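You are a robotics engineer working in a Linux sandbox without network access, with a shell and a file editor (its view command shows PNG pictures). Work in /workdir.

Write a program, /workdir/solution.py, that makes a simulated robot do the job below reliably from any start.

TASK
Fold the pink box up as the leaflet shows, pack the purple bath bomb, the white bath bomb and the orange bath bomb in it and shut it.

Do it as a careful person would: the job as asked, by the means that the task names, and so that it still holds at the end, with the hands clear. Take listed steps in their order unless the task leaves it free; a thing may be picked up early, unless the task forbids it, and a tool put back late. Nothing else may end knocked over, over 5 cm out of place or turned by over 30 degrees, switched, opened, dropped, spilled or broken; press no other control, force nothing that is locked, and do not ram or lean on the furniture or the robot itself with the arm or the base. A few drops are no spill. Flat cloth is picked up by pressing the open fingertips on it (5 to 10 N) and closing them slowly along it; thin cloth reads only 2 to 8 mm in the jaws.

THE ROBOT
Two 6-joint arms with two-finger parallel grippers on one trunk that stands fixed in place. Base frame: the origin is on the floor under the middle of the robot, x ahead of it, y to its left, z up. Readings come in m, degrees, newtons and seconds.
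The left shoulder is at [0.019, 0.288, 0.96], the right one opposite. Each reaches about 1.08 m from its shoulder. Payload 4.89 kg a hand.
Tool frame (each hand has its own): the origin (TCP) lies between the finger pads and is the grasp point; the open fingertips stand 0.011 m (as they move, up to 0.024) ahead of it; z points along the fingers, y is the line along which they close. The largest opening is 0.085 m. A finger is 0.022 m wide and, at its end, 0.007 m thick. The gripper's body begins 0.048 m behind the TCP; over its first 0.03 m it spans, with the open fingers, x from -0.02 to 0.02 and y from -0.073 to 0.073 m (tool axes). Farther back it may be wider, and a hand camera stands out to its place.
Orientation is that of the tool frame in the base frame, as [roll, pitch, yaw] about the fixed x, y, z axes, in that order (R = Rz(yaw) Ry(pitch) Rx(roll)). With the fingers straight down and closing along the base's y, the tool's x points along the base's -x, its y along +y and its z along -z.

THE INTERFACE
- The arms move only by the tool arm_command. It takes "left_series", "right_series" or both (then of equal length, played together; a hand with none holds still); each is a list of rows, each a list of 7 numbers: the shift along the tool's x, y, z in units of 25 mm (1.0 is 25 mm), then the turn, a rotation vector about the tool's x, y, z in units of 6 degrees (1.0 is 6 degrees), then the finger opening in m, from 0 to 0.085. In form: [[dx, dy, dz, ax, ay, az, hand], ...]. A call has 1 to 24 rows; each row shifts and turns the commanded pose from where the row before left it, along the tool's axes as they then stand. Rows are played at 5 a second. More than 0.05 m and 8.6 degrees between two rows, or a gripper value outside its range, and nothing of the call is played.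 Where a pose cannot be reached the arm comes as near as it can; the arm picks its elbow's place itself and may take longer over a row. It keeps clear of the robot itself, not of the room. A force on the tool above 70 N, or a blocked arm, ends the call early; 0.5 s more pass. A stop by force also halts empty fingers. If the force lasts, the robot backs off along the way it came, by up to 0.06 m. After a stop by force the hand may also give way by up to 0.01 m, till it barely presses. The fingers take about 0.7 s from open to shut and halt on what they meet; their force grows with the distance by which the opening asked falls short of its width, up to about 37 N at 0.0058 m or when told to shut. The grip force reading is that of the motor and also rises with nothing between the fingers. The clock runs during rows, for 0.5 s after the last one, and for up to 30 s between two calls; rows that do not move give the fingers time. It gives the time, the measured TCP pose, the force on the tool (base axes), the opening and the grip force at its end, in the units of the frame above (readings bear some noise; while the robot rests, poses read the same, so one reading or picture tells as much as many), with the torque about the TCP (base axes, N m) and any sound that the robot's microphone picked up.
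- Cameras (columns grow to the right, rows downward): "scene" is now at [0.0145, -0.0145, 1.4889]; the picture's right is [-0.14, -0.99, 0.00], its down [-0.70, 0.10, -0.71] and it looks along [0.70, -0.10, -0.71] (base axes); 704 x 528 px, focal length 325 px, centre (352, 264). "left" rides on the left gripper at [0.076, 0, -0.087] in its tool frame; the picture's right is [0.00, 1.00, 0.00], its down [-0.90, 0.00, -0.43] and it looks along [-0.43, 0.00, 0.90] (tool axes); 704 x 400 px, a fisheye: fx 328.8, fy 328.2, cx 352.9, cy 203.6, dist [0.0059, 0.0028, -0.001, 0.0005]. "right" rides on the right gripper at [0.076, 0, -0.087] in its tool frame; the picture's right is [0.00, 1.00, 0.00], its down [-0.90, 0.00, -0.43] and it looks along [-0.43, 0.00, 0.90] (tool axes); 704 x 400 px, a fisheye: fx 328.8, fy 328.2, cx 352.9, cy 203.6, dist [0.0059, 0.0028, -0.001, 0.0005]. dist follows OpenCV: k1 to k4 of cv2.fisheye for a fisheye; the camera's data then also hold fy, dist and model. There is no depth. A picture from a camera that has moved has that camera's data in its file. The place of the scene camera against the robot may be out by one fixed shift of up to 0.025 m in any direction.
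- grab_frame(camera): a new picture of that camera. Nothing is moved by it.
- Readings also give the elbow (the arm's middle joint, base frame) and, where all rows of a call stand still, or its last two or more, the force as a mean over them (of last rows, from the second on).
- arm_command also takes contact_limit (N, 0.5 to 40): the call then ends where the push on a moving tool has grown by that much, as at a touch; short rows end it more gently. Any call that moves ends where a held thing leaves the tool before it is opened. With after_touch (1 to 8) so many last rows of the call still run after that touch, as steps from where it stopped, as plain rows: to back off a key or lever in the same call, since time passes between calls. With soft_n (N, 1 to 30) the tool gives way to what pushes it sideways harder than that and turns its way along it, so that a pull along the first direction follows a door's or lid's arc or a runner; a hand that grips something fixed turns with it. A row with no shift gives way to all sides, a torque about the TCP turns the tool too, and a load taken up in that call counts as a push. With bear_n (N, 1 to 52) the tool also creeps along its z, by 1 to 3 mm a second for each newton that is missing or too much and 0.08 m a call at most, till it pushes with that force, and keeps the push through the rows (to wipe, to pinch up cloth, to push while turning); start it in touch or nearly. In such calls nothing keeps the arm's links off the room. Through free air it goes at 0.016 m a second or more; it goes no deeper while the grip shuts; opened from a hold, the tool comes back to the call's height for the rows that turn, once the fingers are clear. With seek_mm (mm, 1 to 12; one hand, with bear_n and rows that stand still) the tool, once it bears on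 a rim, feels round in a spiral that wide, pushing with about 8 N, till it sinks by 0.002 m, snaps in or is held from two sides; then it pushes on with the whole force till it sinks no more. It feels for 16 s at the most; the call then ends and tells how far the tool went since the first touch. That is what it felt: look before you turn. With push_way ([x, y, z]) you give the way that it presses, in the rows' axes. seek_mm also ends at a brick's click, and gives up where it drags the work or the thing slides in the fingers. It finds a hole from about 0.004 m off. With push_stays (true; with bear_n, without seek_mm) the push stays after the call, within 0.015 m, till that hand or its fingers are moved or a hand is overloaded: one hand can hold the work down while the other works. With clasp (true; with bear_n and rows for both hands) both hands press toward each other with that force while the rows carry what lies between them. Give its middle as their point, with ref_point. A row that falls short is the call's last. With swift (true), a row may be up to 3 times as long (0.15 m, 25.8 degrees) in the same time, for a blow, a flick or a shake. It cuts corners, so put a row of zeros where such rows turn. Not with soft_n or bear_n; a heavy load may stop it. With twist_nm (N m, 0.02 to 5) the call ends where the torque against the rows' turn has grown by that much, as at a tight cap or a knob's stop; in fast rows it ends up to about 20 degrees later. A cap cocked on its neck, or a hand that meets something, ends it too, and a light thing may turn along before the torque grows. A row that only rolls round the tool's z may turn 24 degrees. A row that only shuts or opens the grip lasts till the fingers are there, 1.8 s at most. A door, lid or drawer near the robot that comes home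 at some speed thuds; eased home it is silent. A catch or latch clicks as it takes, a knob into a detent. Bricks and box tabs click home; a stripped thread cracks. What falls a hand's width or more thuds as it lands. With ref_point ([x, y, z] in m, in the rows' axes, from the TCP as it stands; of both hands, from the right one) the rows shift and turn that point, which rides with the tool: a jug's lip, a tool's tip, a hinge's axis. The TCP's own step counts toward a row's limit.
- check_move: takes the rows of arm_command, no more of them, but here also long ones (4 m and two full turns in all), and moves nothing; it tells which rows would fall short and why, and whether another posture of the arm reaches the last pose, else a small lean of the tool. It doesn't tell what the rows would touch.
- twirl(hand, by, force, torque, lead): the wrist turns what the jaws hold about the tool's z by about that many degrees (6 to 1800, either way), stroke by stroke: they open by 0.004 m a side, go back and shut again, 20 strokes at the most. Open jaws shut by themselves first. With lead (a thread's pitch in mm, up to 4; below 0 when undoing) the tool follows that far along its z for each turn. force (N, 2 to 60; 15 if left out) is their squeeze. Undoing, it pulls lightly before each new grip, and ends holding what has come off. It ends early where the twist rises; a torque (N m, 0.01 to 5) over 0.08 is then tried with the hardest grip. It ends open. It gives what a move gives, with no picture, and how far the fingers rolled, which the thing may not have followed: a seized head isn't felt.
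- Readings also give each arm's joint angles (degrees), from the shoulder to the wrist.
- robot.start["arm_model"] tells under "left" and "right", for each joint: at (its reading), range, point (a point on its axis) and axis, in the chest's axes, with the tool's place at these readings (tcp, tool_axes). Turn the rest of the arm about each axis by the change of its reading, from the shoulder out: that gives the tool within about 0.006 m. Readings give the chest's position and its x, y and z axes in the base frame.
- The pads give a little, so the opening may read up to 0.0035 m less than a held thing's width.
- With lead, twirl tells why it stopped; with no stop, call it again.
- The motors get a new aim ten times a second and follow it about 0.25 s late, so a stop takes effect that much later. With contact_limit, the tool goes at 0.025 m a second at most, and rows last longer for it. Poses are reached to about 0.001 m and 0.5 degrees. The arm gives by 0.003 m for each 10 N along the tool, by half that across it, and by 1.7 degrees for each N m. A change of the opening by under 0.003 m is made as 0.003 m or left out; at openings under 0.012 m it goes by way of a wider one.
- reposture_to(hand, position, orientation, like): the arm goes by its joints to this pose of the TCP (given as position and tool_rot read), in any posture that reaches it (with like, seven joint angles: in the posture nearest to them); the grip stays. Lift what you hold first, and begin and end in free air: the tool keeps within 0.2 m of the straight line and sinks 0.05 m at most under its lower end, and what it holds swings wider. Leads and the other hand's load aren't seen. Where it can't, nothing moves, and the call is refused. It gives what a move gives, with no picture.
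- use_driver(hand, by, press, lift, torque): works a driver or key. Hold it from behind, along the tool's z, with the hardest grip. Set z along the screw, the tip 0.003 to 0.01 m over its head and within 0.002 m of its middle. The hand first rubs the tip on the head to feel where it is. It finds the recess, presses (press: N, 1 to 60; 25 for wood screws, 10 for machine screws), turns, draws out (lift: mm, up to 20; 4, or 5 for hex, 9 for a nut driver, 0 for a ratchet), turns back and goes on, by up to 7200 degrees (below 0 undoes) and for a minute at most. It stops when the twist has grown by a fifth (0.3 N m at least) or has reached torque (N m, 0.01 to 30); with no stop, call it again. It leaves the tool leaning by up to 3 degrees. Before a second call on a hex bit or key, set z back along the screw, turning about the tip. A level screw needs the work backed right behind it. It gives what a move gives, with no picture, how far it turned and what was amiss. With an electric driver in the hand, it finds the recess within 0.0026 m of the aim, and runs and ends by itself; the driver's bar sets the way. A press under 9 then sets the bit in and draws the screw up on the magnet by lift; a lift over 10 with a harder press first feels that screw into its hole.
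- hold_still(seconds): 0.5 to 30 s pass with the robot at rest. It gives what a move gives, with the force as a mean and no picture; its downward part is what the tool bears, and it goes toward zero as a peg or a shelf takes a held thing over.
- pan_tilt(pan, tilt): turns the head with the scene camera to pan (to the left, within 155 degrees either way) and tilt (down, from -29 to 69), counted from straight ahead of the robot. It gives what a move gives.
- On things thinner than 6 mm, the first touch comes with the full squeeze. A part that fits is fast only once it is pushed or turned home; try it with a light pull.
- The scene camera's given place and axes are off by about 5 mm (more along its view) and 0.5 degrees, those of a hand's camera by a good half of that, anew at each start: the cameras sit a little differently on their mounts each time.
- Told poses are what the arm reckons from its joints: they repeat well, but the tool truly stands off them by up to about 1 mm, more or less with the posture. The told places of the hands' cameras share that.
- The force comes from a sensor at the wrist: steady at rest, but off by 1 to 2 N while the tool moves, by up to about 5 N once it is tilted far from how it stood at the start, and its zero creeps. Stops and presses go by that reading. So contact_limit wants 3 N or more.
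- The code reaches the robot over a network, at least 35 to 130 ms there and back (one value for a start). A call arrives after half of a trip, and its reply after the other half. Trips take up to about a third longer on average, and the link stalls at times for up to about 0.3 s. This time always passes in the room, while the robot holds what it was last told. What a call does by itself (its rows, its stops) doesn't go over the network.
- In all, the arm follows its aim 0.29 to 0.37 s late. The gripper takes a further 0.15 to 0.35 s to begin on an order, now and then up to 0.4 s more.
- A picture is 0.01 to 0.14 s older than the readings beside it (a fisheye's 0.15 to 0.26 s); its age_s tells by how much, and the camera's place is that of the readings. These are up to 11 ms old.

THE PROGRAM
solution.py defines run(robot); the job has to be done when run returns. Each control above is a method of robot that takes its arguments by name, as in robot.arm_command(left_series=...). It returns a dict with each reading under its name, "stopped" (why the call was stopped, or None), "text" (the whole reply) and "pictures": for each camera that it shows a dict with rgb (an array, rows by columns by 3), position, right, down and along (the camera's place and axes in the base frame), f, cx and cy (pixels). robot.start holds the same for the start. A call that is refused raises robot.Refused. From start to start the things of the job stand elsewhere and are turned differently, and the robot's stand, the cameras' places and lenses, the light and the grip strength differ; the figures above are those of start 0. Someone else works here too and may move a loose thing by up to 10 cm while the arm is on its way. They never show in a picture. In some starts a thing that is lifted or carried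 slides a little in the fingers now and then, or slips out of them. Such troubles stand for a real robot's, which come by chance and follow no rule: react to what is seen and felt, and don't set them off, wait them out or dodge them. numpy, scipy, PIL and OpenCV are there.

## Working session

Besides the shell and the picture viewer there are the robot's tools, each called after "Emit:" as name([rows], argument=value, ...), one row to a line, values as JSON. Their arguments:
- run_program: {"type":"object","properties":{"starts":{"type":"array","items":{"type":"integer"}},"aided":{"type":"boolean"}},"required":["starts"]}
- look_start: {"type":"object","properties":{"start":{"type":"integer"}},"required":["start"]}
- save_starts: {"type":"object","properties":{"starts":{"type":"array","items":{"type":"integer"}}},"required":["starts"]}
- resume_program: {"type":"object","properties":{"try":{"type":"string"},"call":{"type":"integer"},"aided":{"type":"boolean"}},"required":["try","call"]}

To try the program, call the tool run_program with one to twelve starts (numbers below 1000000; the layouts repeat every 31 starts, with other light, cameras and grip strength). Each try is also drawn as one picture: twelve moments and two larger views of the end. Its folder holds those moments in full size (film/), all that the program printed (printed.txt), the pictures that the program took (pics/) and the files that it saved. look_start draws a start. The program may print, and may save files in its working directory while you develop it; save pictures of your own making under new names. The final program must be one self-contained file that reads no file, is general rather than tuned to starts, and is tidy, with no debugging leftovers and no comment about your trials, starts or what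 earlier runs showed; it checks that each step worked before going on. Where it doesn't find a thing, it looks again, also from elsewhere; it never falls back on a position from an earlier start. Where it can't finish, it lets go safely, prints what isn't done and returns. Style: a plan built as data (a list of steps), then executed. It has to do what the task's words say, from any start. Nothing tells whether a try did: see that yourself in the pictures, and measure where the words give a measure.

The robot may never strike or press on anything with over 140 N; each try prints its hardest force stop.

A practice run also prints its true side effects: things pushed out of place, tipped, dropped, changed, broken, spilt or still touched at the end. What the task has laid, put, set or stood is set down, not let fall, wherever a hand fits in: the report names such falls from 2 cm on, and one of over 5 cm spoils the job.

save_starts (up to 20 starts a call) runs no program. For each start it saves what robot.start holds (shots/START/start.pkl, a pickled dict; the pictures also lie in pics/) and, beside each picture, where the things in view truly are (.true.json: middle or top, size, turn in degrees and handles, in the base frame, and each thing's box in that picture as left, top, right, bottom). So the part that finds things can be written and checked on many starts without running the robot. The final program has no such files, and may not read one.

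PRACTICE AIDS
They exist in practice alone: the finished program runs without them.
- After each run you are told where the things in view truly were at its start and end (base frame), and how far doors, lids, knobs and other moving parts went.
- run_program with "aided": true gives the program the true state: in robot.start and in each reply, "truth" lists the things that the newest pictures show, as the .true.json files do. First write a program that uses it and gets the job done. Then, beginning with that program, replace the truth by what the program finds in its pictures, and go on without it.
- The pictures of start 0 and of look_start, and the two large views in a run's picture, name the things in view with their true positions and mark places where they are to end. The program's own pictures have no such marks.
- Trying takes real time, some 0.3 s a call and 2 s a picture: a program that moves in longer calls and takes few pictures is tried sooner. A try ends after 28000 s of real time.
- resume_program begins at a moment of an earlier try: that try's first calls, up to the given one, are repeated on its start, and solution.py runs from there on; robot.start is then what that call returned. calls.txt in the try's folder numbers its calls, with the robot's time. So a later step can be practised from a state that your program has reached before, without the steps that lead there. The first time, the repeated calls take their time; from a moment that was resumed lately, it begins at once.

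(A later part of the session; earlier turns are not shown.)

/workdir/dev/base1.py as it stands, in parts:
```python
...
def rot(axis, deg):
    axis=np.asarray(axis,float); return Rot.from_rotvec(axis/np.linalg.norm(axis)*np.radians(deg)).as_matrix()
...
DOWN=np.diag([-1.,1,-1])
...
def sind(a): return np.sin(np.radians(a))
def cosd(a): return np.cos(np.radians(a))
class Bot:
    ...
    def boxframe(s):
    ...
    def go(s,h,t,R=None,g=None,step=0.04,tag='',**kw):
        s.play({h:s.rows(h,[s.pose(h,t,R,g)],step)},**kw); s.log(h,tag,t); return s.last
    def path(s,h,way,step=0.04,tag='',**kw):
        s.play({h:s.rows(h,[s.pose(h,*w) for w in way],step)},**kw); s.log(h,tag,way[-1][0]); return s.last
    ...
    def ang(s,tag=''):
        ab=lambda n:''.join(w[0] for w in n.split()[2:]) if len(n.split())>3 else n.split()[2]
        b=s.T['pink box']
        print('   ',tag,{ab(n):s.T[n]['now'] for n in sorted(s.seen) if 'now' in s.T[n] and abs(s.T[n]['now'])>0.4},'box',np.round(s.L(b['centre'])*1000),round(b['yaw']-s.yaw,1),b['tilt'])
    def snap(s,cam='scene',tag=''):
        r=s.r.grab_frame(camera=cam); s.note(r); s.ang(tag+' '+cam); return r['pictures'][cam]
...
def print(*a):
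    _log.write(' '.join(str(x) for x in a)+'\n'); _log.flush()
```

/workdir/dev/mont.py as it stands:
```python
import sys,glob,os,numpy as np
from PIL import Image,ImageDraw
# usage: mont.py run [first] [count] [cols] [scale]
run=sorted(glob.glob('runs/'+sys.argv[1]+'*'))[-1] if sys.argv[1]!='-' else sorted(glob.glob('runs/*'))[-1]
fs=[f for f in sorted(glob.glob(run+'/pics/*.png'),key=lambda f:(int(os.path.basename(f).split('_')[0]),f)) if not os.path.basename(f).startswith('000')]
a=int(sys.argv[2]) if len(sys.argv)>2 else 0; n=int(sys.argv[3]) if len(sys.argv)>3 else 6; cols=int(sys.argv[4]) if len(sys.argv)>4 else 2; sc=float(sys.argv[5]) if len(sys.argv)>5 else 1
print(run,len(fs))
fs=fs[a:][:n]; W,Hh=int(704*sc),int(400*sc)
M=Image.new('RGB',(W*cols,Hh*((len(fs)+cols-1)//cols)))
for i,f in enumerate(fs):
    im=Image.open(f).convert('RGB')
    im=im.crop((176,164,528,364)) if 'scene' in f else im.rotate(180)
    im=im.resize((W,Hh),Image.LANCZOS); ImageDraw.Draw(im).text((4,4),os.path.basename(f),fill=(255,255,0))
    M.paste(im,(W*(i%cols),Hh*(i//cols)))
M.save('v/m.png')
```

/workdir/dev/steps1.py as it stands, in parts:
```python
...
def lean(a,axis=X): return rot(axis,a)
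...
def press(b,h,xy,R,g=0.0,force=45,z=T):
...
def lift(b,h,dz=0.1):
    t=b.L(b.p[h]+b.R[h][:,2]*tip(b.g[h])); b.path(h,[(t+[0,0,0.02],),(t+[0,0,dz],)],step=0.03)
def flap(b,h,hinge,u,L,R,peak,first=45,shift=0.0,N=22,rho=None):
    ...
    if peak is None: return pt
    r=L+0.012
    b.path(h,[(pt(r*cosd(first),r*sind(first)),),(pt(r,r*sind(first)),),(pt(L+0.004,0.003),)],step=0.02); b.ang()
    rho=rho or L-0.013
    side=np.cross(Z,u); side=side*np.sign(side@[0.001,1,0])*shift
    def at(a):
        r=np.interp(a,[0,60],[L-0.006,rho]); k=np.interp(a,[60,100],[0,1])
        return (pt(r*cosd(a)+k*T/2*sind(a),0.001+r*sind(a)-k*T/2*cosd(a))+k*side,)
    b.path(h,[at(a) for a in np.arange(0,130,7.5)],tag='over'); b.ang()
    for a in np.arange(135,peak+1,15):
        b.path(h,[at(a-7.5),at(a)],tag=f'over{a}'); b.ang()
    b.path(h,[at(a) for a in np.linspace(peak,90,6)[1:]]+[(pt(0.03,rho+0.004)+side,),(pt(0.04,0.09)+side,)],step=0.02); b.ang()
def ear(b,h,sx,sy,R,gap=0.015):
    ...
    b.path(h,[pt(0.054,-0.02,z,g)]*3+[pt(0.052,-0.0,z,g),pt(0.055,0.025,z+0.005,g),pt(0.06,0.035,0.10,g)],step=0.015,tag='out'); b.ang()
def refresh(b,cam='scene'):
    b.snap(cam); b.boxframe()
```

```bash
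cd /workdir; cat $(ls -d runs/* | tail -1)/log.txt | grep -v '^[0-9]*s  '; python3 dev/mont.py - 1
```

```text
     scene {} box [-0. -0.  1.] 0.2 0
6s press r tip[-0.2 -0.2  5.7] err[-0.2 -0.2 17.3] F[-10.2  -1.9  37. ] g0.0  dR0.8
8s press r tip[-0.1 -0.3  5.7] err[ 3.1  0.  21. ] F[-3.1  1.  43.3] g0.0  dR1.3
14s edge l tip[-141.2    3.1    1.8] err[-6.3 -0.1 -0.9] F[-19.3  -1.    4.4] g0.0  dR1.2
15s edge l tip[-140.7    3.1    1.7] err[-7.3 -0.1 -1. ] F[-22.    1.1   4.4] g0.0  dR1.4
     {} box [ 2. -0.  1.] 0.2 0
18s arc l tip[-119.4    3.5   33.2] err[ 1.2  0.3 -0.5] F[-0.  -0.2 -0.1] g0.0 
     {'ls': 7.5} box [ 3. -0.  1.] 0.2 0
18s holder r tip[ 2.4 -0.8  5.8] F[ 4.7  1.1 41.8] g0.0 
     {'ls': 7.5} box [ 3. -0.  1.] 0.2 0
24s over l tip[-69.2  22.9  34.6] err[-0.4 -0.3  0.6] F[-3.7 -2.9  2.5] g0.0 
     {'ls': 123.7} box [ 3. -0.  1.] 0.2 0
25s over135 l tip[-65.2  23.2  31.6] err[-0.2 -0.1  0.8] F[-3.7 -2.3  3.4] g0.0 
     {'ls': 131.1} box [ 3. -0.  1.] 0.2 0
27s over150 l tip[-60.3  23.1  26.8] err[-1.7 -0.1  3.7] F[-7.1 -1.1  9.5] g0.0 
     {'lbe': -10.7, 'lfe': -10.7, 'ls': 140.6} box [ 3. -0.  1.] 0.2 0
28s over165 l tip[-56.8  23.   22.2] err[-2.4 -0.2  8.2] F[-13.5   1.2  17.6] g0.0 
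     {'lbe': -33.2, 'lfe': -33.3, 'ls': 149.1} box [ 3. -0.  1.] 0.2 0
29s over180 l tip[-52.9  23.   14.7] err[-0.1 -0.2 10.5] F[-10.1   0.7  22.6] g0.0 
     {'lbe': -77.9, 'lfe': -77.9, 'ls': 161.1} box [ 3. -0.  1.] 0.2 0
     {'lbe': -37.1, 'lfe': -37.1, 'ls': 85.1} box [ 3. -0.  1.] 0.2 0
38s edge l tip[141.8   4.9   1.1] err[6.9 1.7 2.9] F[18.1 -1.7  0.6] g0.0  dR1.3
39s edge l tip[140.8   5.3   1.2] err[7.9 2.1 3. ] F[21.  -1.1  0.8] g0.0  dR1.4
     {'lbe': -37.1, 'lfe': -37.1, 'ls': 85.1} box [-3.  0.  1.] 0.3 0
42s arc l tip[126.9   5.7  35.2] err[6.7 2.5 6.3] F[15.1  0.7  8.6] g0.0  dR1.2
     {'lbe': -37.1, 'lfe': -37.1, 'ls': 85.1, 'rs': 42.5} box [-3.  0.  1.] 0.3 0
42s holder r tip[-3.4 -0.5  5.8] F[-4.3 -1.3 43.1] g0.0 
     {'lbe': -37.1, 'lfe': -37.1, 'ls': 85.1, 'rs': 16.6} box [-3.  0.  1.] 0.3 0
48s over l tip[70.6 23.6 36.7] err[1.7 0.4 2.7] F[ 3.8 -0.4  3.4] g0.0 
     {'lbe': -37.1, 'lfe': -37.1, 'ls': 85.1, 'rs': 119.9} box [-3.  0.  1.] 0.3 0
50s over135 l tip[66.3 23.9 33.8] err[1.3 0.6 3. ] F[ 3.4 -1.7  3.2] g0.0 
     {'lbe': -37.1, 'lfe': -37.1, 'ls': 85.1, 'rs': 127.6} box [-3.  0.  1.] 0.3 0
51s over150 l tip[61.1 23.7 28.8] err[2.4 0.5 5.7] F[ 4.8 -1.7  8.3] g0.0 
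     {'lbe': -37.1, 'lfe': -37.1, 'ls': 85.1, 'rbe': -5.1, 'rfe': -5.1, 'rs': 137.7} box [-3.  0.  1.] 0.3 0
52s over165 l tip[58.1 23.8 24.9] err[ 3.6  0.6 10.9] F[ 4.  -1.4 18.5] g0.0 
     {'lbe': -37.1, 'lfe': -37.1, 'ls': 85.1, 'rbe': -20.7, 'rfe': -20.7, 'rs': 144.7} box [-3.  0.  1.] 0.3 0
     {'lbe': -37.1, 'lfe': -37.1, 'ls': 85.1, 'rbe': -8.1, 'rfe': -8.0, 'rs': 76.8} box [-3.  0.  1.] 0.3 0
     scene {'lbe': -37.1, 'lfe': -37.1, 'ls': 85.1, 'rbe': -8.1, 'rfe': -8.0, 'rs': 76.8} box [-3.  0.  1.] 0.3 0
64s ear1 l tip[83.1 96.7 31.1] err[1.1 1.7 4.1] F[2.6 2.2 2.4] g66.0 
     {'fw': 1.0, 'lfe': -37.1, 'ls': 85.1, 'rbe': 16.7, 'rfe': -7.9, 'rs': 96.4} box [0. 0. 1.] -0.2 0
67s ear2 l tip[84.6 63.6 27.8] err[0.6 0.6 0.8] F[ 0.1 -1.   0.5] g60.4 
     {'fw': 1.0, 'lbe': -37.1, 'lfe': -37.1, 'ls': 85.1, 'rbe': 3.0, 'rfe': -7.9, 'rs': 76.8} box [0. 0. 1.] -0.2 0
69s ear3 l tip[76.5 63.2 27.7] err[0.5 0.2 0.7] F[ 0.2 -0.3  0.3] g20.4 
     {'fw': 1.0, 'lbe': -37.1, 'lfe': -37.1, 'ls': 85.1, 'rbe': 3.0, 'rfe': -7.9, 'rs': 85.7} box [0. 0. 1.] -0.2 0
72s out l tip[ 90.9 118.4 101. ] err[0.9 0.4 1. ] F[ 0.3 -0.2  0.2] g60.4 
     {'fw': 1.0, 'lbe': -37.1, 'lfe': -37.1, 'ls': 85.1, 'rbe': 3.0, 'rfe': -7.9, 'rs': 76.8} box [0. 0. 1.] -0.2 0
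     left {'fw': 1.0, 'lbe': -37.1, 'lfe': -37.1, 'ls': 85.1, 'rbe': 3.0, 'rfe': -7.9, 'rs': 76.8} box [0. 0. 1.] -0.2 0
80s ear1 l tip[-80.5  95.1  26.8] err[ 1.5  0.1 -0.2] F[-0.3  0.4  0.5] g60.0 
     {'fw': 1.0, 'lbe': 90.6, 'lfe': -37.1, 'ls': 91.9, 'rfe': -7.9, 'rs': 76.8} box [0. 0. 1.] -0.2 0
82s ear2 l tip[-82.8  62.8  27.4] err[ 1.2 -0.2  0.4] F[ 0.6 -0.5  0.9] g60.4 
     {'fw': 1.0, 'lbe': 136.4, 'lfe': -37.1, 'ls': 84.6, 'rbe': 3.0, 'rfe': -7.9, 'rs': 76.8} box [0. 0. 1.] -0.2 0
84s ear3 l tip[-76.2  62.9  27.2] err[ 1.3 -0.1  0.2] F[ 0.2 -0.8  0.6] g15.6 
     {'fw': 1.0, 'lbe': 158.3, 'lfe': -37.1, 'ls': 88.0, 'rbe': 3.0, 'rfe': -7.9, 'rs': 76.8} box [0. 0. 1.] -0.2 0
88s out l tip[-88.9 117.9 100. ] err[ 1.1 -0.1  0. ] F[-0.2 -0.8  0.5] g59.6 
     {'fw': 1.0, 'lbe': 85.0, 'lfe': -37.1, 'ls': 82.3, 'rbe': 3.0, 'rfe': -7.9, 'rs': 76.8} box [0. 0. 1.] -0.2 0
     left {'fw': 1.0, 'lbe': 85.0, 'lfe': -37.1, 'ls': 82.3, 'rbe': 3.0, 'rfe': -7.9, 'rs': 76.8} box [0. 0. 1.] -0.2 0
     right {'fw': 0.8, 'lbe': 85.0, 'lfe': -36.9, 'ls': 82.3, 'rbe': 3.0, 'rfe': -7.9, 'rs': 76.8} box [-1. -1.  1.] -0.2 0
     scene {'fw': 0.8, 'lbe': 85.0, 'lfe': -36.9, 'ls': 82.3, 'rbe': 3.0, 'rfe': -7.9, 'rs': 76.8} box [-1. -1.  1.] -0.2 0
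runs/013_start1 6
```

```bash
cd /workdir; python3 - <<'E'
s=open('dev/steps1.py').read()
a=s.index("def ear"); e=s.index("def refresh")
s=s[:a]+"""def ear(b,h,sx,sy,R,gap=0.017):
    def pt(xa,dy,z,g): return (np.array([sx*(xa+g/2),sy*(0.083+dy),z]),R,g)
    g=0.06; z=0.019; r=0.042
    cor=lambda a: pt(0.0815+0.0015*cosd(a)-r*sind(a)+0.011,r*cosd(a)+0.011+0.0015*sind(a),z,g)
    b.go(h,*pt(0.128,0.05,0.10,g))
    b.go(h,*pt(0.128,0.05,z,g))
    b.path(h,[cor(a) for a in range(-15,91,15)],step=0.008,tag='ear1'); b.ang()
    b.path(h,[pt(0.052,-0.005,z,g),pt(0.054,-0.02,z+0.003,g)],step=0.006,tag='ear2'); b.ang()
    z+=0.003
    b.path(h,[pt(0.054,-0.02,z,k) for k in (0.05,0.04)]+[pt(0.086-k,-0.02,z,k) for k in np.linspace(0.032,gap,4)]+[pt(0.086-gap,-0.02,z,gap)]*3,tag='ear3'); b.ang()
    b.path(h,[pt(0.054,-0.02,z,g)]*3+[pt(0.052,-0.0,z,g),pt(0.055,0.025,z+0.005,g),pt(0.06,0.035,0.10,g)],step=0.015,tag='out'); b.ang()
def front(b,h):
    pt=flap(b,h,(0,-0.0865),(0,-1),0.105,DOWN,None,N=12,first=45)
    b.snap('right')
def roll(b,h):
    def A(y,z,g,l):
        R=lean(l)@DOWN; return (np.array([0,y,z])-R[:,1]*g/2,R,g)
    b.path(h,[A(-0.21,0.09,0.0,0),A(-0.21,0.02,0.0,0)]); b.ang()
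    b.path(h,[A(-0.0865-0.007-r*cosd(a),r*sind(a),0.0,0) for a,r in zip(np.arange(5,61,5),np.linspace(0.099,0.09,12))],tag='up'); b.ang()
    b.path(h,[A(-0.0865-0.008-0.09*cosd(a),0.09*sind(a),g,l) for a,g,l in[(66,0.01,5),(72,0.02,10),(78,0.03,15),(84,0.04,20),(90,0.05,25)]],tag='up'); b.ang()
    b.snap('right')
    for k in [(-0.069,0.084,0.05,25),(-0.054,0.069,0.05,25),(-0.045,0.054,0.05,25),(-0.049,0.035,0.043,15),(-0.061,0.020,0.029,5),(-0.070,0.017,0.019,0),(-0.076,0.017,0.013,0),(-0.079,0.017,0.008,0)]:
        b.path(h,[A(*k)]*2,step=0.005,tag='roll'); b.ang(); print(b.last['right_gripper_force'])
    b.snap('left')
    b.path(h,[A(-0.068,0.017,0.03,0)]*4+[A(-0.068,0.1,0.03,0)]); b.ang()
"""+s[e:]
s=s.replace("""    for a in np.arange(135,peak+1,15):
        b.path(h,[at(a-7.5),at(a)],tag=f'over{a}'); b.ang()
""","").replace("np.arange(0,130,7.5)","np.arange(0,peak+1,7.5)")
open('dev/steps1.py','w').write(s)
E
cat dev/base1.py dev/steps1.py > solution.py; cat >> solution.py <<'E'
def run(robot):
    b=Bot(robot); b.boxframe(); refresh(b)
    press(b,'right',(0,-0.0),lean(40)@DOWN)
    RL=lean(-15)@DOWN
    flap(b,'left',(-0.0815,0.01),(-1,0),0.0512,RL,150,shift=0.02); b.boxframe()
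    flap(b,'left',(0.0815,0.01),(1,0),0.0512,RL,158,shift=0.02); refresh(b)
    RE=lean(-15)@rot(Z,-90)@DOWN
    ear(b,'left',1,1,RE); b.boxframe()
    ear(b,'left',-1,1,RE)
    lift(b,'right'); b.go('right',[0,-0.12,0.12],lean(15)@rot(Z,90)@DOWN,0.06); b.snap('right'); b.boxframe()
    press(b,'left',(0,0.02),lean(-35)@DOWN); b.boxframe()
    RE=lean(15)@rot(Z,90)@DOWN
    ear(b,'right',1,-1,RE); b.boxframe()
    ear(b,'right',-1,-1,RE); b.snap('right'); b.boxframe()
    front(b,'right')
    roll(b,'right')
    lift(b,'left'); b.snap('left'); b.snap('right'); b.snap()
E
```

```text
(no output)
```

Emit:
run_program(starts=[1], aided=true)

```text
start 1: the program ran to its end; ended at 162 s after 78 calls; force stops 0; side effects: none; picture: runs/014_start1/film.png
truly, at the start (base frame, m): pink box middle [0.752, -0.011, 0.741], turned 1.0 degrees; purple bath bomb middle [0.678, -0.289, 0.75], turned 148.0 degrees; pink box inside top [0.752, -0.009, 0.743], turned 1.0 degrees; white bath bomb middle [0.838, -0.285, 0.751], turned -41.0 degrees; orange bath bomb middle [0.955, -0.172, 0.75], turned 141.0 degrees; pink box left back ear middle [0.643, 0.099, 0.741], turned to 0.0 degrees (shut 90.0, open 0.0); pink box left side middle [0.645, -0.013, 0.741], turned to -0.0 degrees (shut 90.0, open 0.0); pink box left lid wing middle [0.652, 0.21, 0.741], turned to 0.0 degrees (shut 90.0, open 0.0); pink box back wall middle [0.75, 0.101, 0.741], turned to -0.0 degrees (shut 90.0, open 0.0); pink box lid middle [0.749, 0.208, 0.741], turned to 0.0 degrees (shut 90.0, open 0.0); pink box left front ear middle [0.647, -0.125, 0.741], turned to -0.0 degrees (shut 90.0, open 0.0); pink box inner wall middle [0.755, -0.181, 0.741], turned to -0.0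 degrees (shut 90.0, open 0.0); pink box lid flap middle [0.747, 0.311, 0.741], turned to 0.0 degrees (shut 90.0, open 0.0); pink box wall top middle [0.754, -0.152, 0.741], turned to -0.0 degrees (shut 90.0, open 0.0); pink box front wall middle [0.754, -0.123, 0.741], turned to -0.0 degrees (shut 90.0, open 0.0); pink box right back ear middle [0.857, 0.102, 0.741], turned to 0.0 degrees (shut 90.0, open 0.0)
truly, at the end (base frame, m): pink box middle [0.75, -0.011, 0.741], turned 1.0 degrees; purple bath bomb middle [0.678, -0.289, 0.75], turned 148.0 degrees; pink box inside top [0.75, -0.009, 0.743], turned 1.0 degrees; white bath bomb middle [0.838, -0.285, 0.751], turned -41.0 degrees; orange bath bomb middle [0.896, -0.137, 0.75], turned 150.0 degrees; pink box left back ear middle [0.685, 0.074, 0.775], turned to 83.9 degrees (shut 90.0, open 0.0); pink box right back ear middle [0.811, 0.075, 0.775], turned to 86.2 degrees (shut 90.0, open 0.0); pink box right front ear middle [0.813, -0.096, 0.775], turned to 84.0 degrees (shut 90.0, open 0.0); pink box left front ear middle [0.688, -0.098, 0.775], turned to 84.1 degrees (shut 90.0, open 0.0); pink box left side middle [0.659, -0.012, 0.766], turned to 69.9 degrees (shut 90.0, open 0.0); pink box front wall middle [0.752, -0.123, 0.742], turned to 0.0 degrees (shut 90.0, open 0.0); pink box right side middle [0.839, -0.009, 0.766], turned to 71.1 degrees (shut 90.0, open 0.0); pink box back wall middle [0.748, 0.101, 0.742], turned to 0.0 degrees (shut 90.0, open 0.0); pink box wall top middle [0.752, -0.152, 0.742], turned to 4.1 degrees (shut 90.0, open 0.0); pink box inner wall middle [0.753, -0.18, 0.743], turned to -1.5 degrees (shut 90.0, open 0.0); pink box lid middle [0.746, 0.208, 0.742], turned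 to -0.0 degrees (shut 90.0, open 0.0)
truly, parts that move: pink box left back ear turns from 90 (shut) to 0 (open) degrees: 0 at the start, -10.3 to 157.7 on the way, 83.9 at the end; pink box left side turns from 90 (shut) to 0 (open) degrees: -0 at the start, -0 to 140.4 on the way, 69.9 at the end; pink box left lid wing turns from 90 (shut) to 0 (open) degrees: 0 at the start, 0 to 0 on the way, -0 at the end; pink box back wall turns from 90 (shut) to 0 (open) degrees: -0 at the start, -0 to 0.3 on the way, 0 at the end; pink box lid turns from 90 (shut) to 0 (open) degrees: 0 at the start, -0.3 to 0 on the way, -0 at the end; pink box left front ear turns from 90 (shut) to 0 (open) degrees: -0 at the start, -10.3 to 158.3 on the way, 84.1 at the end; pink box inner wall turns from 90 (shut) to 0 (open) degrees: -0 at the start, -1.6 to -0 on the way, -1.5 at the end; pink box lid flap turns from 90 (shut) to 0 (open) degrees: 0 at the start, 0 to 0 on the way, 0 at the end
```

```bash
cd /workdir; cat $(ls -d runs/* | tail -1)/log.txt | grep -v '^[0-9]*s  ' | tr -d "'" | tail -n +24; python3 dev/mont.py - 3 8
```

```text
     scene {lbe: -0.8, lfe: -0.8, ls: 71.3, rbe: -1.9, rfe: -1.9, rs: 72.0} box [-3.  0.  1.] 0.3 0
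57s ear1 l tip[79.9 96.7 19.4] err[-0.6  1.2  0.4] F[1.1 1.1 0. ] g60.0 
     {lfe: -0.8, ls: 71.3, rbe: 87.8, rfe: -1.9, rs: 81.0} box [0. 0. 1.] -0.4 0
59s ear2 l tip[83.5 64.4 21.9] err[-0.5  1.4 -0.1] F[ 0.3 -0.   0.3] g60.0 
     {lbe: -0.8, lfe: -0.8, ls: 71.3, rbe: 132.0, rfe: -1.9, rs: 71.6} box [0. 0. 1.] -0.4 0
62s ear3 l tip[77.7 64.2 21.9] err[ 0.2  1.2 -0.1] F[ 0.6 -1.   0.2] g17.6 
     {lbe: -0.8, lfe: -0.8, ls: 71.3, rbe: 156.1, rfe: -1.9, rs: 86.2} box [0. 0. 1.] -0.4 0
65s out l tip[ 89.7 119.2 100.2] err[-0.3  1.2  0.2] F[ 0.3 -0.4  0.2] g60.0 
     {lbe: -0.8, lfe: -0.8, ls: 71.3, rbe: 86.4, rfe: -1.9, rs: 70.6} box [0. 0. 1.] -0.4 0
73s ear1 l tip[-80.8  97.4  18.9] err[-0.3  1.9 -0.1] F[-0.3 -0.2  0.7] g60.0 
     {lbe: 87.0, lfe: -0.8, ls: 80.0, rbe: 86.4, rfe: -1.9, rs: 70.6} box [0. 0. 1.] -0.2 0
75s ear2 l tip[-84.5  64.8  22.4] err[-0.5  1.8  0.4] F[-0.3  0.1 -0.1] g60.0 
     {lbe: 132.0, lfe: -0.8, ls: 69.9, rbe: 86.4, rfe: -1.9, rs: 70.6} box [0. 0. 1.] -0.2 0
78s ear3 l tip[-78.   64.8  22.2] err[-0.5  1.8  0.2] F[-0.8  0.   1.1] g16.4 
     {lbe: 157.7, lfe: -0.8, ls: 85.4, rbe: 86.3, rfe: -1.9, rs: 70.6} box [0. 0. 1.] -0.2 0
81s out l tip[-90.7 120.2 100. ] err[-0.7  2.2  0. ] F[-0.1 -0.4  0.7] g60.4 
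     {lbe: 84.0, lfe: -0.8, ls: 69.7, rbe: 86.3, rfe: -1.9, rs: 70.6} box [0. 0. 1.] -0.2 0
     right {lbe: 84.0, lfe: -0.8, ls: 69.7, rbe: 86.3, rfe: -1.9} box [-1. -1.  1.] -0.2 0
94s press l tip[-0.2 22.   3.7] err[-0.2  2.  15.8] F[-9.5 -0.6 33.5] g0.0  dR0.9
95s press l tip[-0.1 22.1  3.6] err[ 2.5  1.5 21.7] F[-4.6 -2.6 44.2] g0.0  dR1.4
103s ear1 r tip[ 81.8 -97.2  23.7] err[ 1.3 -1.7  4.7] F[ 1.6 -2.8  8. ] g61.6  dR0.9
     {lbe: 84.0, lfe: -0.8, ls: 69.6, rbe: 86.3, rfe: 87.0, rs: 82.4} box [-0. -0.  1.] -0.2 0
105s ear2 r tip[ 83.4 -63.8  23.4] err[-0.6 -0.8  1.4] F[-1.3 -2.3  5.6] g61.6 
     {lbe: 84.0, lfe: -0.8, ls: 69.6, rbe: 86.3, rfe: 132.8, rs: 72.0} box [-0. -0.  1.] -0.2 0
108s ear3 r tip[ 77.2 -63.2  24.4] err[-0.3 -0.2  2.4] F[-2.1  0.3  7.9] g16.0 
     {lbe: 84.0, lfe: -0.8, ls: 69.6, rbe: 86.3, rfe: 158.5, rs: 87.8} box [-0. -0.  1.] -0.2 0
111s out r tip[  89.8 -118.4   99.1] err[-0.2 -0.4 -0.9] F[ 0.2 -0.5 -0.3] g60.4 
     {lbe: 84.0, lfe: -0.7, ls: 69.6, rbe: 86.3, rfe: 84.1, rs: 71.1} box [-0. -0.  1.] -0.2 0
119s ear1 r tip[-81.  -96.6  18.2] err[-0.5 -1.1 -0.8] F[-0.6 -0.6  0.4] g60.0 
     {lbe: 84.0, lfe: 87.9, ls: 80.0, rbe: 86.3, rfe: 84.1, rs: 71.1} box [-0. -0.  1.] -0.0 0
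121s ear2 r tip[-85.  -64.5  21.5] err[-1.  -1.5 -0.5] F[ 0.4 -1.5  0.3] g60.4 
     {lbe: 84.0, lfe: 133.4, ls: 70.4, rbe: 86.3, rfe: 84.1, rs: 71.1} box [-0. -0.  1.] -0.0 0
124s ear3 r tip[-78.3 -64.   21.4] err[-0.8 -1.  -0.6] F[ 0.1  0.3 -0.1] g16.8 
     {lbe: 84.0, lfe: 158.3, ls: 85.0, rbe: 86.3, rfe: 84.1, rs: 71.1} box [-0. -0.  1.] -0.0 0
127s out r tip[ -90.8 -119.2   99. ] err[-0.8 -1.2 -1. ] F[-0.2 -0.7 -0.7] g60.0 
     {lbe: 84.0, lfe: 84.1, ls: 69.9, rbe: 86.3, rfe: 84.1, rs: 71.1} box [-0. -0.  1.] -0.0 0
     right {lbe: 84.0, lfe: 84.1, ls: 69.9, rbe: 86.3, rfe: 84.1, rs: 71.1} box [-0. -0.  1.] -0.0 0
134s edge r tip[   0.  -198.9    0.7] err[ 0.  -5.2  1.5] F[ 0.5 -8.8  5.1] g0.0 
135s edge r tip[  -0.1 -198.3    0.7] err[-0.1 -6.7  1.5] F[ -0.5 -13.3   5.2] g0.0  dR0.8
     {lbe: 84.0, lfe: 84.1, ls: 69.9, rbe: 86.3, rfe: 84.1, rs: 71.1} box [ 1. -0.  1.] -0.0 0
137s arc r tip[  -1.1 -163.2   68.5] err[-1.1 -0.3 -0.3] F[-0.2 -0.9  0. ] g0.0 
     {iw: -1.6, lbe: 84.0, lfe: 84.1, ls: 69.9, rbe: 86.3, rfe: 84.1, rs: 71.1, wt: 4.0} box [ 1. -0.  1.] -0.0 0
137s holder l tip[-0.1 22.3  3.6] F[-2.6 -2.1 44. ] g0.0 
     right {iw: -1.6, lbe: 84.0, lfe: 84.1, ls: 69.9, rbe: 86.3, rfe: 84.1, rs: 71.1, wt: 4.0} box [ 1. -0.  1.] -0.0 0
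     {iw: -1.6, lbe: 84.0, lfe: 84.1, ls: 69.9, rbe: 86.3, rfe: 84.0, rs: 71.1, wt: 4.0} box [ 1. -0.  1.] -0.0 0
142s up r tip[  -1.1 -139.3   77.1] err[-1.1 -0.8 -0.9] F[-0.3 -0.6  0.4] g0.0 
     {iw: -1.6, lbe: 84.0, lfe: 84.1, ls: 69.9, rbe: 86.3, rfe: 84.0, rs: 71.1, wt: 4.0} box [ 1. -0.  1.] -0.0 0
144s up r tip[  -0.5 -117.3   79.5] err[-0.5 -0.2  0.1] F[-0.  -0.7  0.5] g49.6 
     {iw: -1.6, lbe: 83.9, lfe: 84.1, ls: 69.9, rbe: 86.3, rfe: 84.0, rs: 71.1, wt: 4.0} box [ 1. -0.  1.] -0.0 0
     right {iw: -1.6, lbe: 83.9, lfe: 84.1, ls: 69.9, rbe: 86.3, rfe: 84.0, rs: 71.1, wt: 4.0} box [ 1. -0.  1.] -0.0 0
146s roll r tip[ -0.9 -92.7  71.9] err[-0.9 -1.  -1.5] F[-0.5  0.   0.4] g49.6 
     {iw: -1.6, lbe: 83.9, lfe: 84.1, ls: 69.9, rbe: 86.3, rfe: 84.0, rs: 71.1, wt: 4.0} box [ 1. -0.  1.] -0.0 0
0.0
148s roll r tip[ -1.3 -77.3  57.3] err[-1.3 -0.6 -1.1] F[ 0.3 -0.6  0.6] g49.6 
     {iw: -1.6, lbe: 83.9, lfe: 84.1, ls: 69.9, rbe: 86.3, rfe: 84.0, rs: 71.1, wt: 4.0} box [ 1. -0.  1.] -0.0 0
0.0
150s roll r tip[ -0.5 -68.1  43.1] err[-0.5 -0.4 -0.3] F[-0.  -0.3  0.9] g49.6 
     {iw: -1.6, lbe: 83.9, lfe: 84.1, ls: 69.9, rbe: 86.3, rfe: 84.0, rs: 71.1, wt: 4.0} box [ 1. -0.  1.] -0.0 0
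0.2
152s roll r tip[ -0.6 -69.9  29.6] err[-0.6 -0.2  0.2] F[ 0.1 -1.   0.1] g43.6 
     {iw: -1.6, lbe: 83.9, lfe: 84.1, ls: 69.9, rbe: 86.3, rfe: 84.0, rs: 71.1, wt: 4.0} box [ 1. -0.  1.] -0.0 0
0.1
153s roll r tip[ -0.3 -76.1  18.7] err[-0.3 -0.7  0. ] F[-0.8 -0.4  0.2] g28.4 
     {iw: -1.5, lbe: 83.9, lfe: 84.1, ls: 69.9, rbe: 86.3, rfe: 84.0, rs: 71.1, wt: 4.0} box [ 1. -0.  1.] -0.0 0
0.0
154s roll r tip[ -0.4 -80.5  16.5] err[-0.4 -1.  -0.5] F[ 0.3 -0.   0.3] g18.4 
     {iw: -1.5, lbe: 83.9, lfe: 84.1, ls: 69.9, rbe: 86.3, rfe: 84.0, rs: 71.1, wt: 4.0} box [ 1. -0.  1.] -0.0 0
0.1
156s roll r tip[ -0.5 -82.8  16.1] err[-0.5 -0.3 -0.9] F[-0.8 -0.3  0. ] g12.4 
     {iw: -1.5, lbe: 83.9, lfe: 84.1, ls: 69.9, rbe: 86.3, rfe: 84.0, rs: 71.1, wt: 4.0} box [ 1. -0.  1.] -0.0 0
0.1
157s roll r tip[ -0.7 -83.8  16.5] err[-0.7 -0.8 -0.5] F[-0.3  0.1  0.1] g7.2 
     {iw: -1.5, lbe: 83.9, lfe: 84.1, ls: 69.9, rbe: 86.3, rfe: 84.0, rs: 71.1, wt: 4.0} box [ 1. -0.  1.] -0.0 0
0.0
     left {iw: -1.5, lbe: 83.9, lfe: 84.1, ls: 69.9, rbe: 86.3, rfe: 84.0, rs: 71.1, wt: 4.0} box [ 1. -0.  1.] -0.0 0
     {iw: -1.5, lbe: 83.9, lfe: 84.1, ls: 69.9, rbe: 86.3, rfe: 84.0, rs: 71.1, wt: 4.0} box [ 1. -0.  1.] -0.0 0
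     left {iw: -1.5, lbe: 83.9, lfe: 84.1, ls: 69.9, rbe: 86.2, rfe: 84.0, rs: 71.1, wt: 4.1} box [-1.  1.  1.] -0.0 0
     right {iw: -1.5, lbe: 83.9, lfe: 84.1, ls: 69.9, rbe: 86.2, rfe: 84.0, rs: 71.1, wt: 4.1} box [-1.  1.  1.] -0.0 0
     scene {iw: -1.5, lbe: 83.9, lfe: 84.1, ls: 69.9, rbe: 86.2, rfe: 84.0, rs: 71.1, wt: 4.1} box [-1.  1.  1.] -0.0 0
runs/014_start1 10
```

```bash
cd /workdir; ls; ls runs | tail -5; cat dev/base1.py
```

```text
dev
pics
runs
shots
solution.py
start0
v
010_start1
011_start1
012_start1
013_start1
014_start1
import numpy as np, cv2, time
from scipy.spatial.transform import Rotation as Rot
np.set_printoptions(precision=4, suppress=True, linewidth=160)
H=('left','right')
def rpy(a): return Rot.from_euler('xyz', a, degrees=True).as_matrix()
def rot(axis, deg):
    axis=np.asarray(axis,float); return Rot.from_rotvec(axis/np.linalg.norm(axis)*np.radians(deg)).as_matrix()
X,Y,Z=np.eye(3)
DOWN=np.diag([-1.,1,-1])
def frame(z, y):
    z=np.asarray(z,float); z=z/np.linalg.norm(z); y=np.asarray(y,float); y=y-z*(y@z); y/=np.linalg.norm(y)
    return np.column_stack([np.cross(y,z),y,z])
def tip(g): return 0.011+np.sqrt(0.0575**2-(0.037-(0.085-g)/2)**2)-0.044
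def sind(a): return np.sin(np.radians(a))
def cosd(a): return np.cos(np.radians(a))
class Bot:
    def __init__(s, robot):
        s.r=robot; s.last=robot.start
        s.p={h:np.array(s.last[h+'_position']) for h in H}
        s.R={h:rpy(s.last[h+'_tool_rot']) for h in H}
        s.g={h:min(0.085,s.last[h+'_finger_gap']) for h in H}
        s.T={}
        s.note(s.last)
    def note(s,r):
        t=r.get('truth')
        if t:
            if isinstance(t,dict): t=t.get('things',t)
            for k in t: s.T[k['name']]=k
            s.seen=[k['name'] for k in t]
    def boxframe(s):
        b=s.T['pink box']; c=np.array(b['centre']); yaw=b['yaw']
        loc={'lid':(0,.1377),'lid flap':(0,.3008),'inner wall':(0,-.1443),'back wall':(0,.0866),'front wall':(0,-.0865),'left side':(-.0815,0),'right side':(.0815,0)}
        A=[(0,0)];B=[c[:2]]
        flat=abs(s.T.get('pink box back wall',{}).get('now',0))<2
        for k,v in loc.items():
            n='pink box '+k
            if n in s.seen and (k in('back wall','front wall','left side','right side') or (flat and k=='lid')): A.append(v);B.append(s.T[n]['pivot'][:2])
        A=np.array(A);B=np.array(B)
        if len(A)>2:
            a=A-A.mean(0);bb=B-B.mean(0)
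            yaw=np.degrees(np.arctan2((a[:,0]*bb[:,1]-a[:,1]*bb[:,0]).sum(),(a*bb).sum()))
        s.BR=rot(Z,yaw); s.Bc=np.array([*(B.mean(0)-s.BR[:2,:2]@A.mean(0)),0.74]); s.yaw=yaw
    def W(s,p): return s.Bc+s.BR@np.asarray(p,float)
    def L(s,p): return s.BR.T@(np.asarray(p,float)-s.Bc)
    def sync(s,h):
        s.p[h]=np.array(s.last[h+'_position']); s.R[h]=rpy(s.last[h+'_tool_rot'])
    def rows(s,h,way,step=0.04,turn=8,ns=None):
        p,R,g=s.p[h],s.R[h],s.g[h]; out=[]
        for k,(p1,R1,g1) in enumerate(way):
            p1=np.asarray(p1,float)
            rv=Rot.from_matrix(R.T@R1).as_rotvec()
            n=max(1,int(np.ceil(max(np.linalg.norm(p1-p)/step,np.degrees(np.linalg.norm(rv))/turn))))
            if ns: n=ns[k]
            d=(p1-p)/n; dR=Rot.from_rotvec(rv/n).as_matrix()
            for i in range(n):
                out.append([*(R.T@d/0.025),*(np.degrees(rv/n)/6),g1]); R=R@dR
            p,R,g=p1,R1,g1
        s.p[h],s.R[h],s.g[h]=p,R,g
        return [[float(v) for v in r] for r in out]
    def pose(s,h,t,R=None,g=None):
        """tip position and orientation in the box frame -> TCP pose"""
        R=s.R[h] if R is None else s.BR@R; g=s.g[h] if g is None else g
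        return (s.W(t)-R[:,2]*tip(g),R,g)
    def tipnow(s,h):
        R=rpy(s.last[h+'_tool_rot']); return s.L(np.array(s.last[h+'_position'])+R[:,2]*tip(s.last[h+'_finger_gap']))
    def play(s,rows,**kw):
        n=max(len(v) for v in rows.values())
        for h in rows: rows[h]=rows[h]+[[0,0,0,0,0,0,rows[h][-1][6]]]*(n-len(rows[h]))
        for i in range(0,n,24):
            s.last=s.r.arm_command(**{h+'_series':rows[h][i:i+24] for h in rows},**kw); s.note(s.last)
            if s.last['stopped']:
                for h in rows: s.sync(h)
                break
        return s.last
    def go(s,h,t,R=None,g=None,step=0.04,tag='',**kw):
        s.play({h:s.rows(h,[s.pose(h,t,R,g)],step)},**kw); s.log(h,tag,t); return s.last
    def path(s,h,way,step=0.04,tag='',**kw):
        s.play({h:s.rows(h,[s.pose(h,*w) for w in way],step)},**kw); s.log(h,tag,way[-1][0]); return s.last
    def log(s,h,tag='',t=None):
        l=s.last
        f=s.BR.T@np.array(l[h+'_contact_force'])
        e='' if t is None else ' err'+str(np.round((s.tipnow(h)-t)*1000,1))
        ex=[x[:200] for x in l['text'].split('\n') if not x.startswith(('time_s','left_','right_','chest','head pan','left joints','right joints','stopped'))]
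        if t is not None:
            da=np.degrees(np.linalg.norm(Rot.from_matrix(s.R[h].T@rpy(l[h+'_tool_rot'])).as_rotvec()))
            if da>0.8: ex.append(f'dR{da:.1f}')
        print(f"{l['time_s']:.0f}s {tag} {h[0]} tip{np.round(s.tipnow(h)*1000,1)}{e} F{np.round(f,1)} g{l[h+'_finger_gap']*1000:.1f}",(l['stopped'] or '')[:70],*ex)
    def ang(s,tag=''):
        ab=lambda n:''.join(w[0] for w in n.split()[2:]) if len(n.split())>3 else n.split()[2]
        b=s.T['pink box']
        print('   ',tag,{ab(n):s.T[n]['now'] for n in sorted(s.seen) if 'now' in s.T[n] and abs(s.T[n]['now'])>0.4},'box',np.round(s.L(b['centre'])*1000),round(b['yaw']-s.yaw,1),b['tilt'])
    def snap(s,cam='scene',tag=''):
        r=s.r.grab_frame(camera=cam); s.note(r); s.ang(tag+' '+cam); return r['pictures'][cam]
_log=open('log.txt','w')
def print(*a):
    _log.write(' '.join(str(x) for x in a)+'\n'); _log.flush()
```

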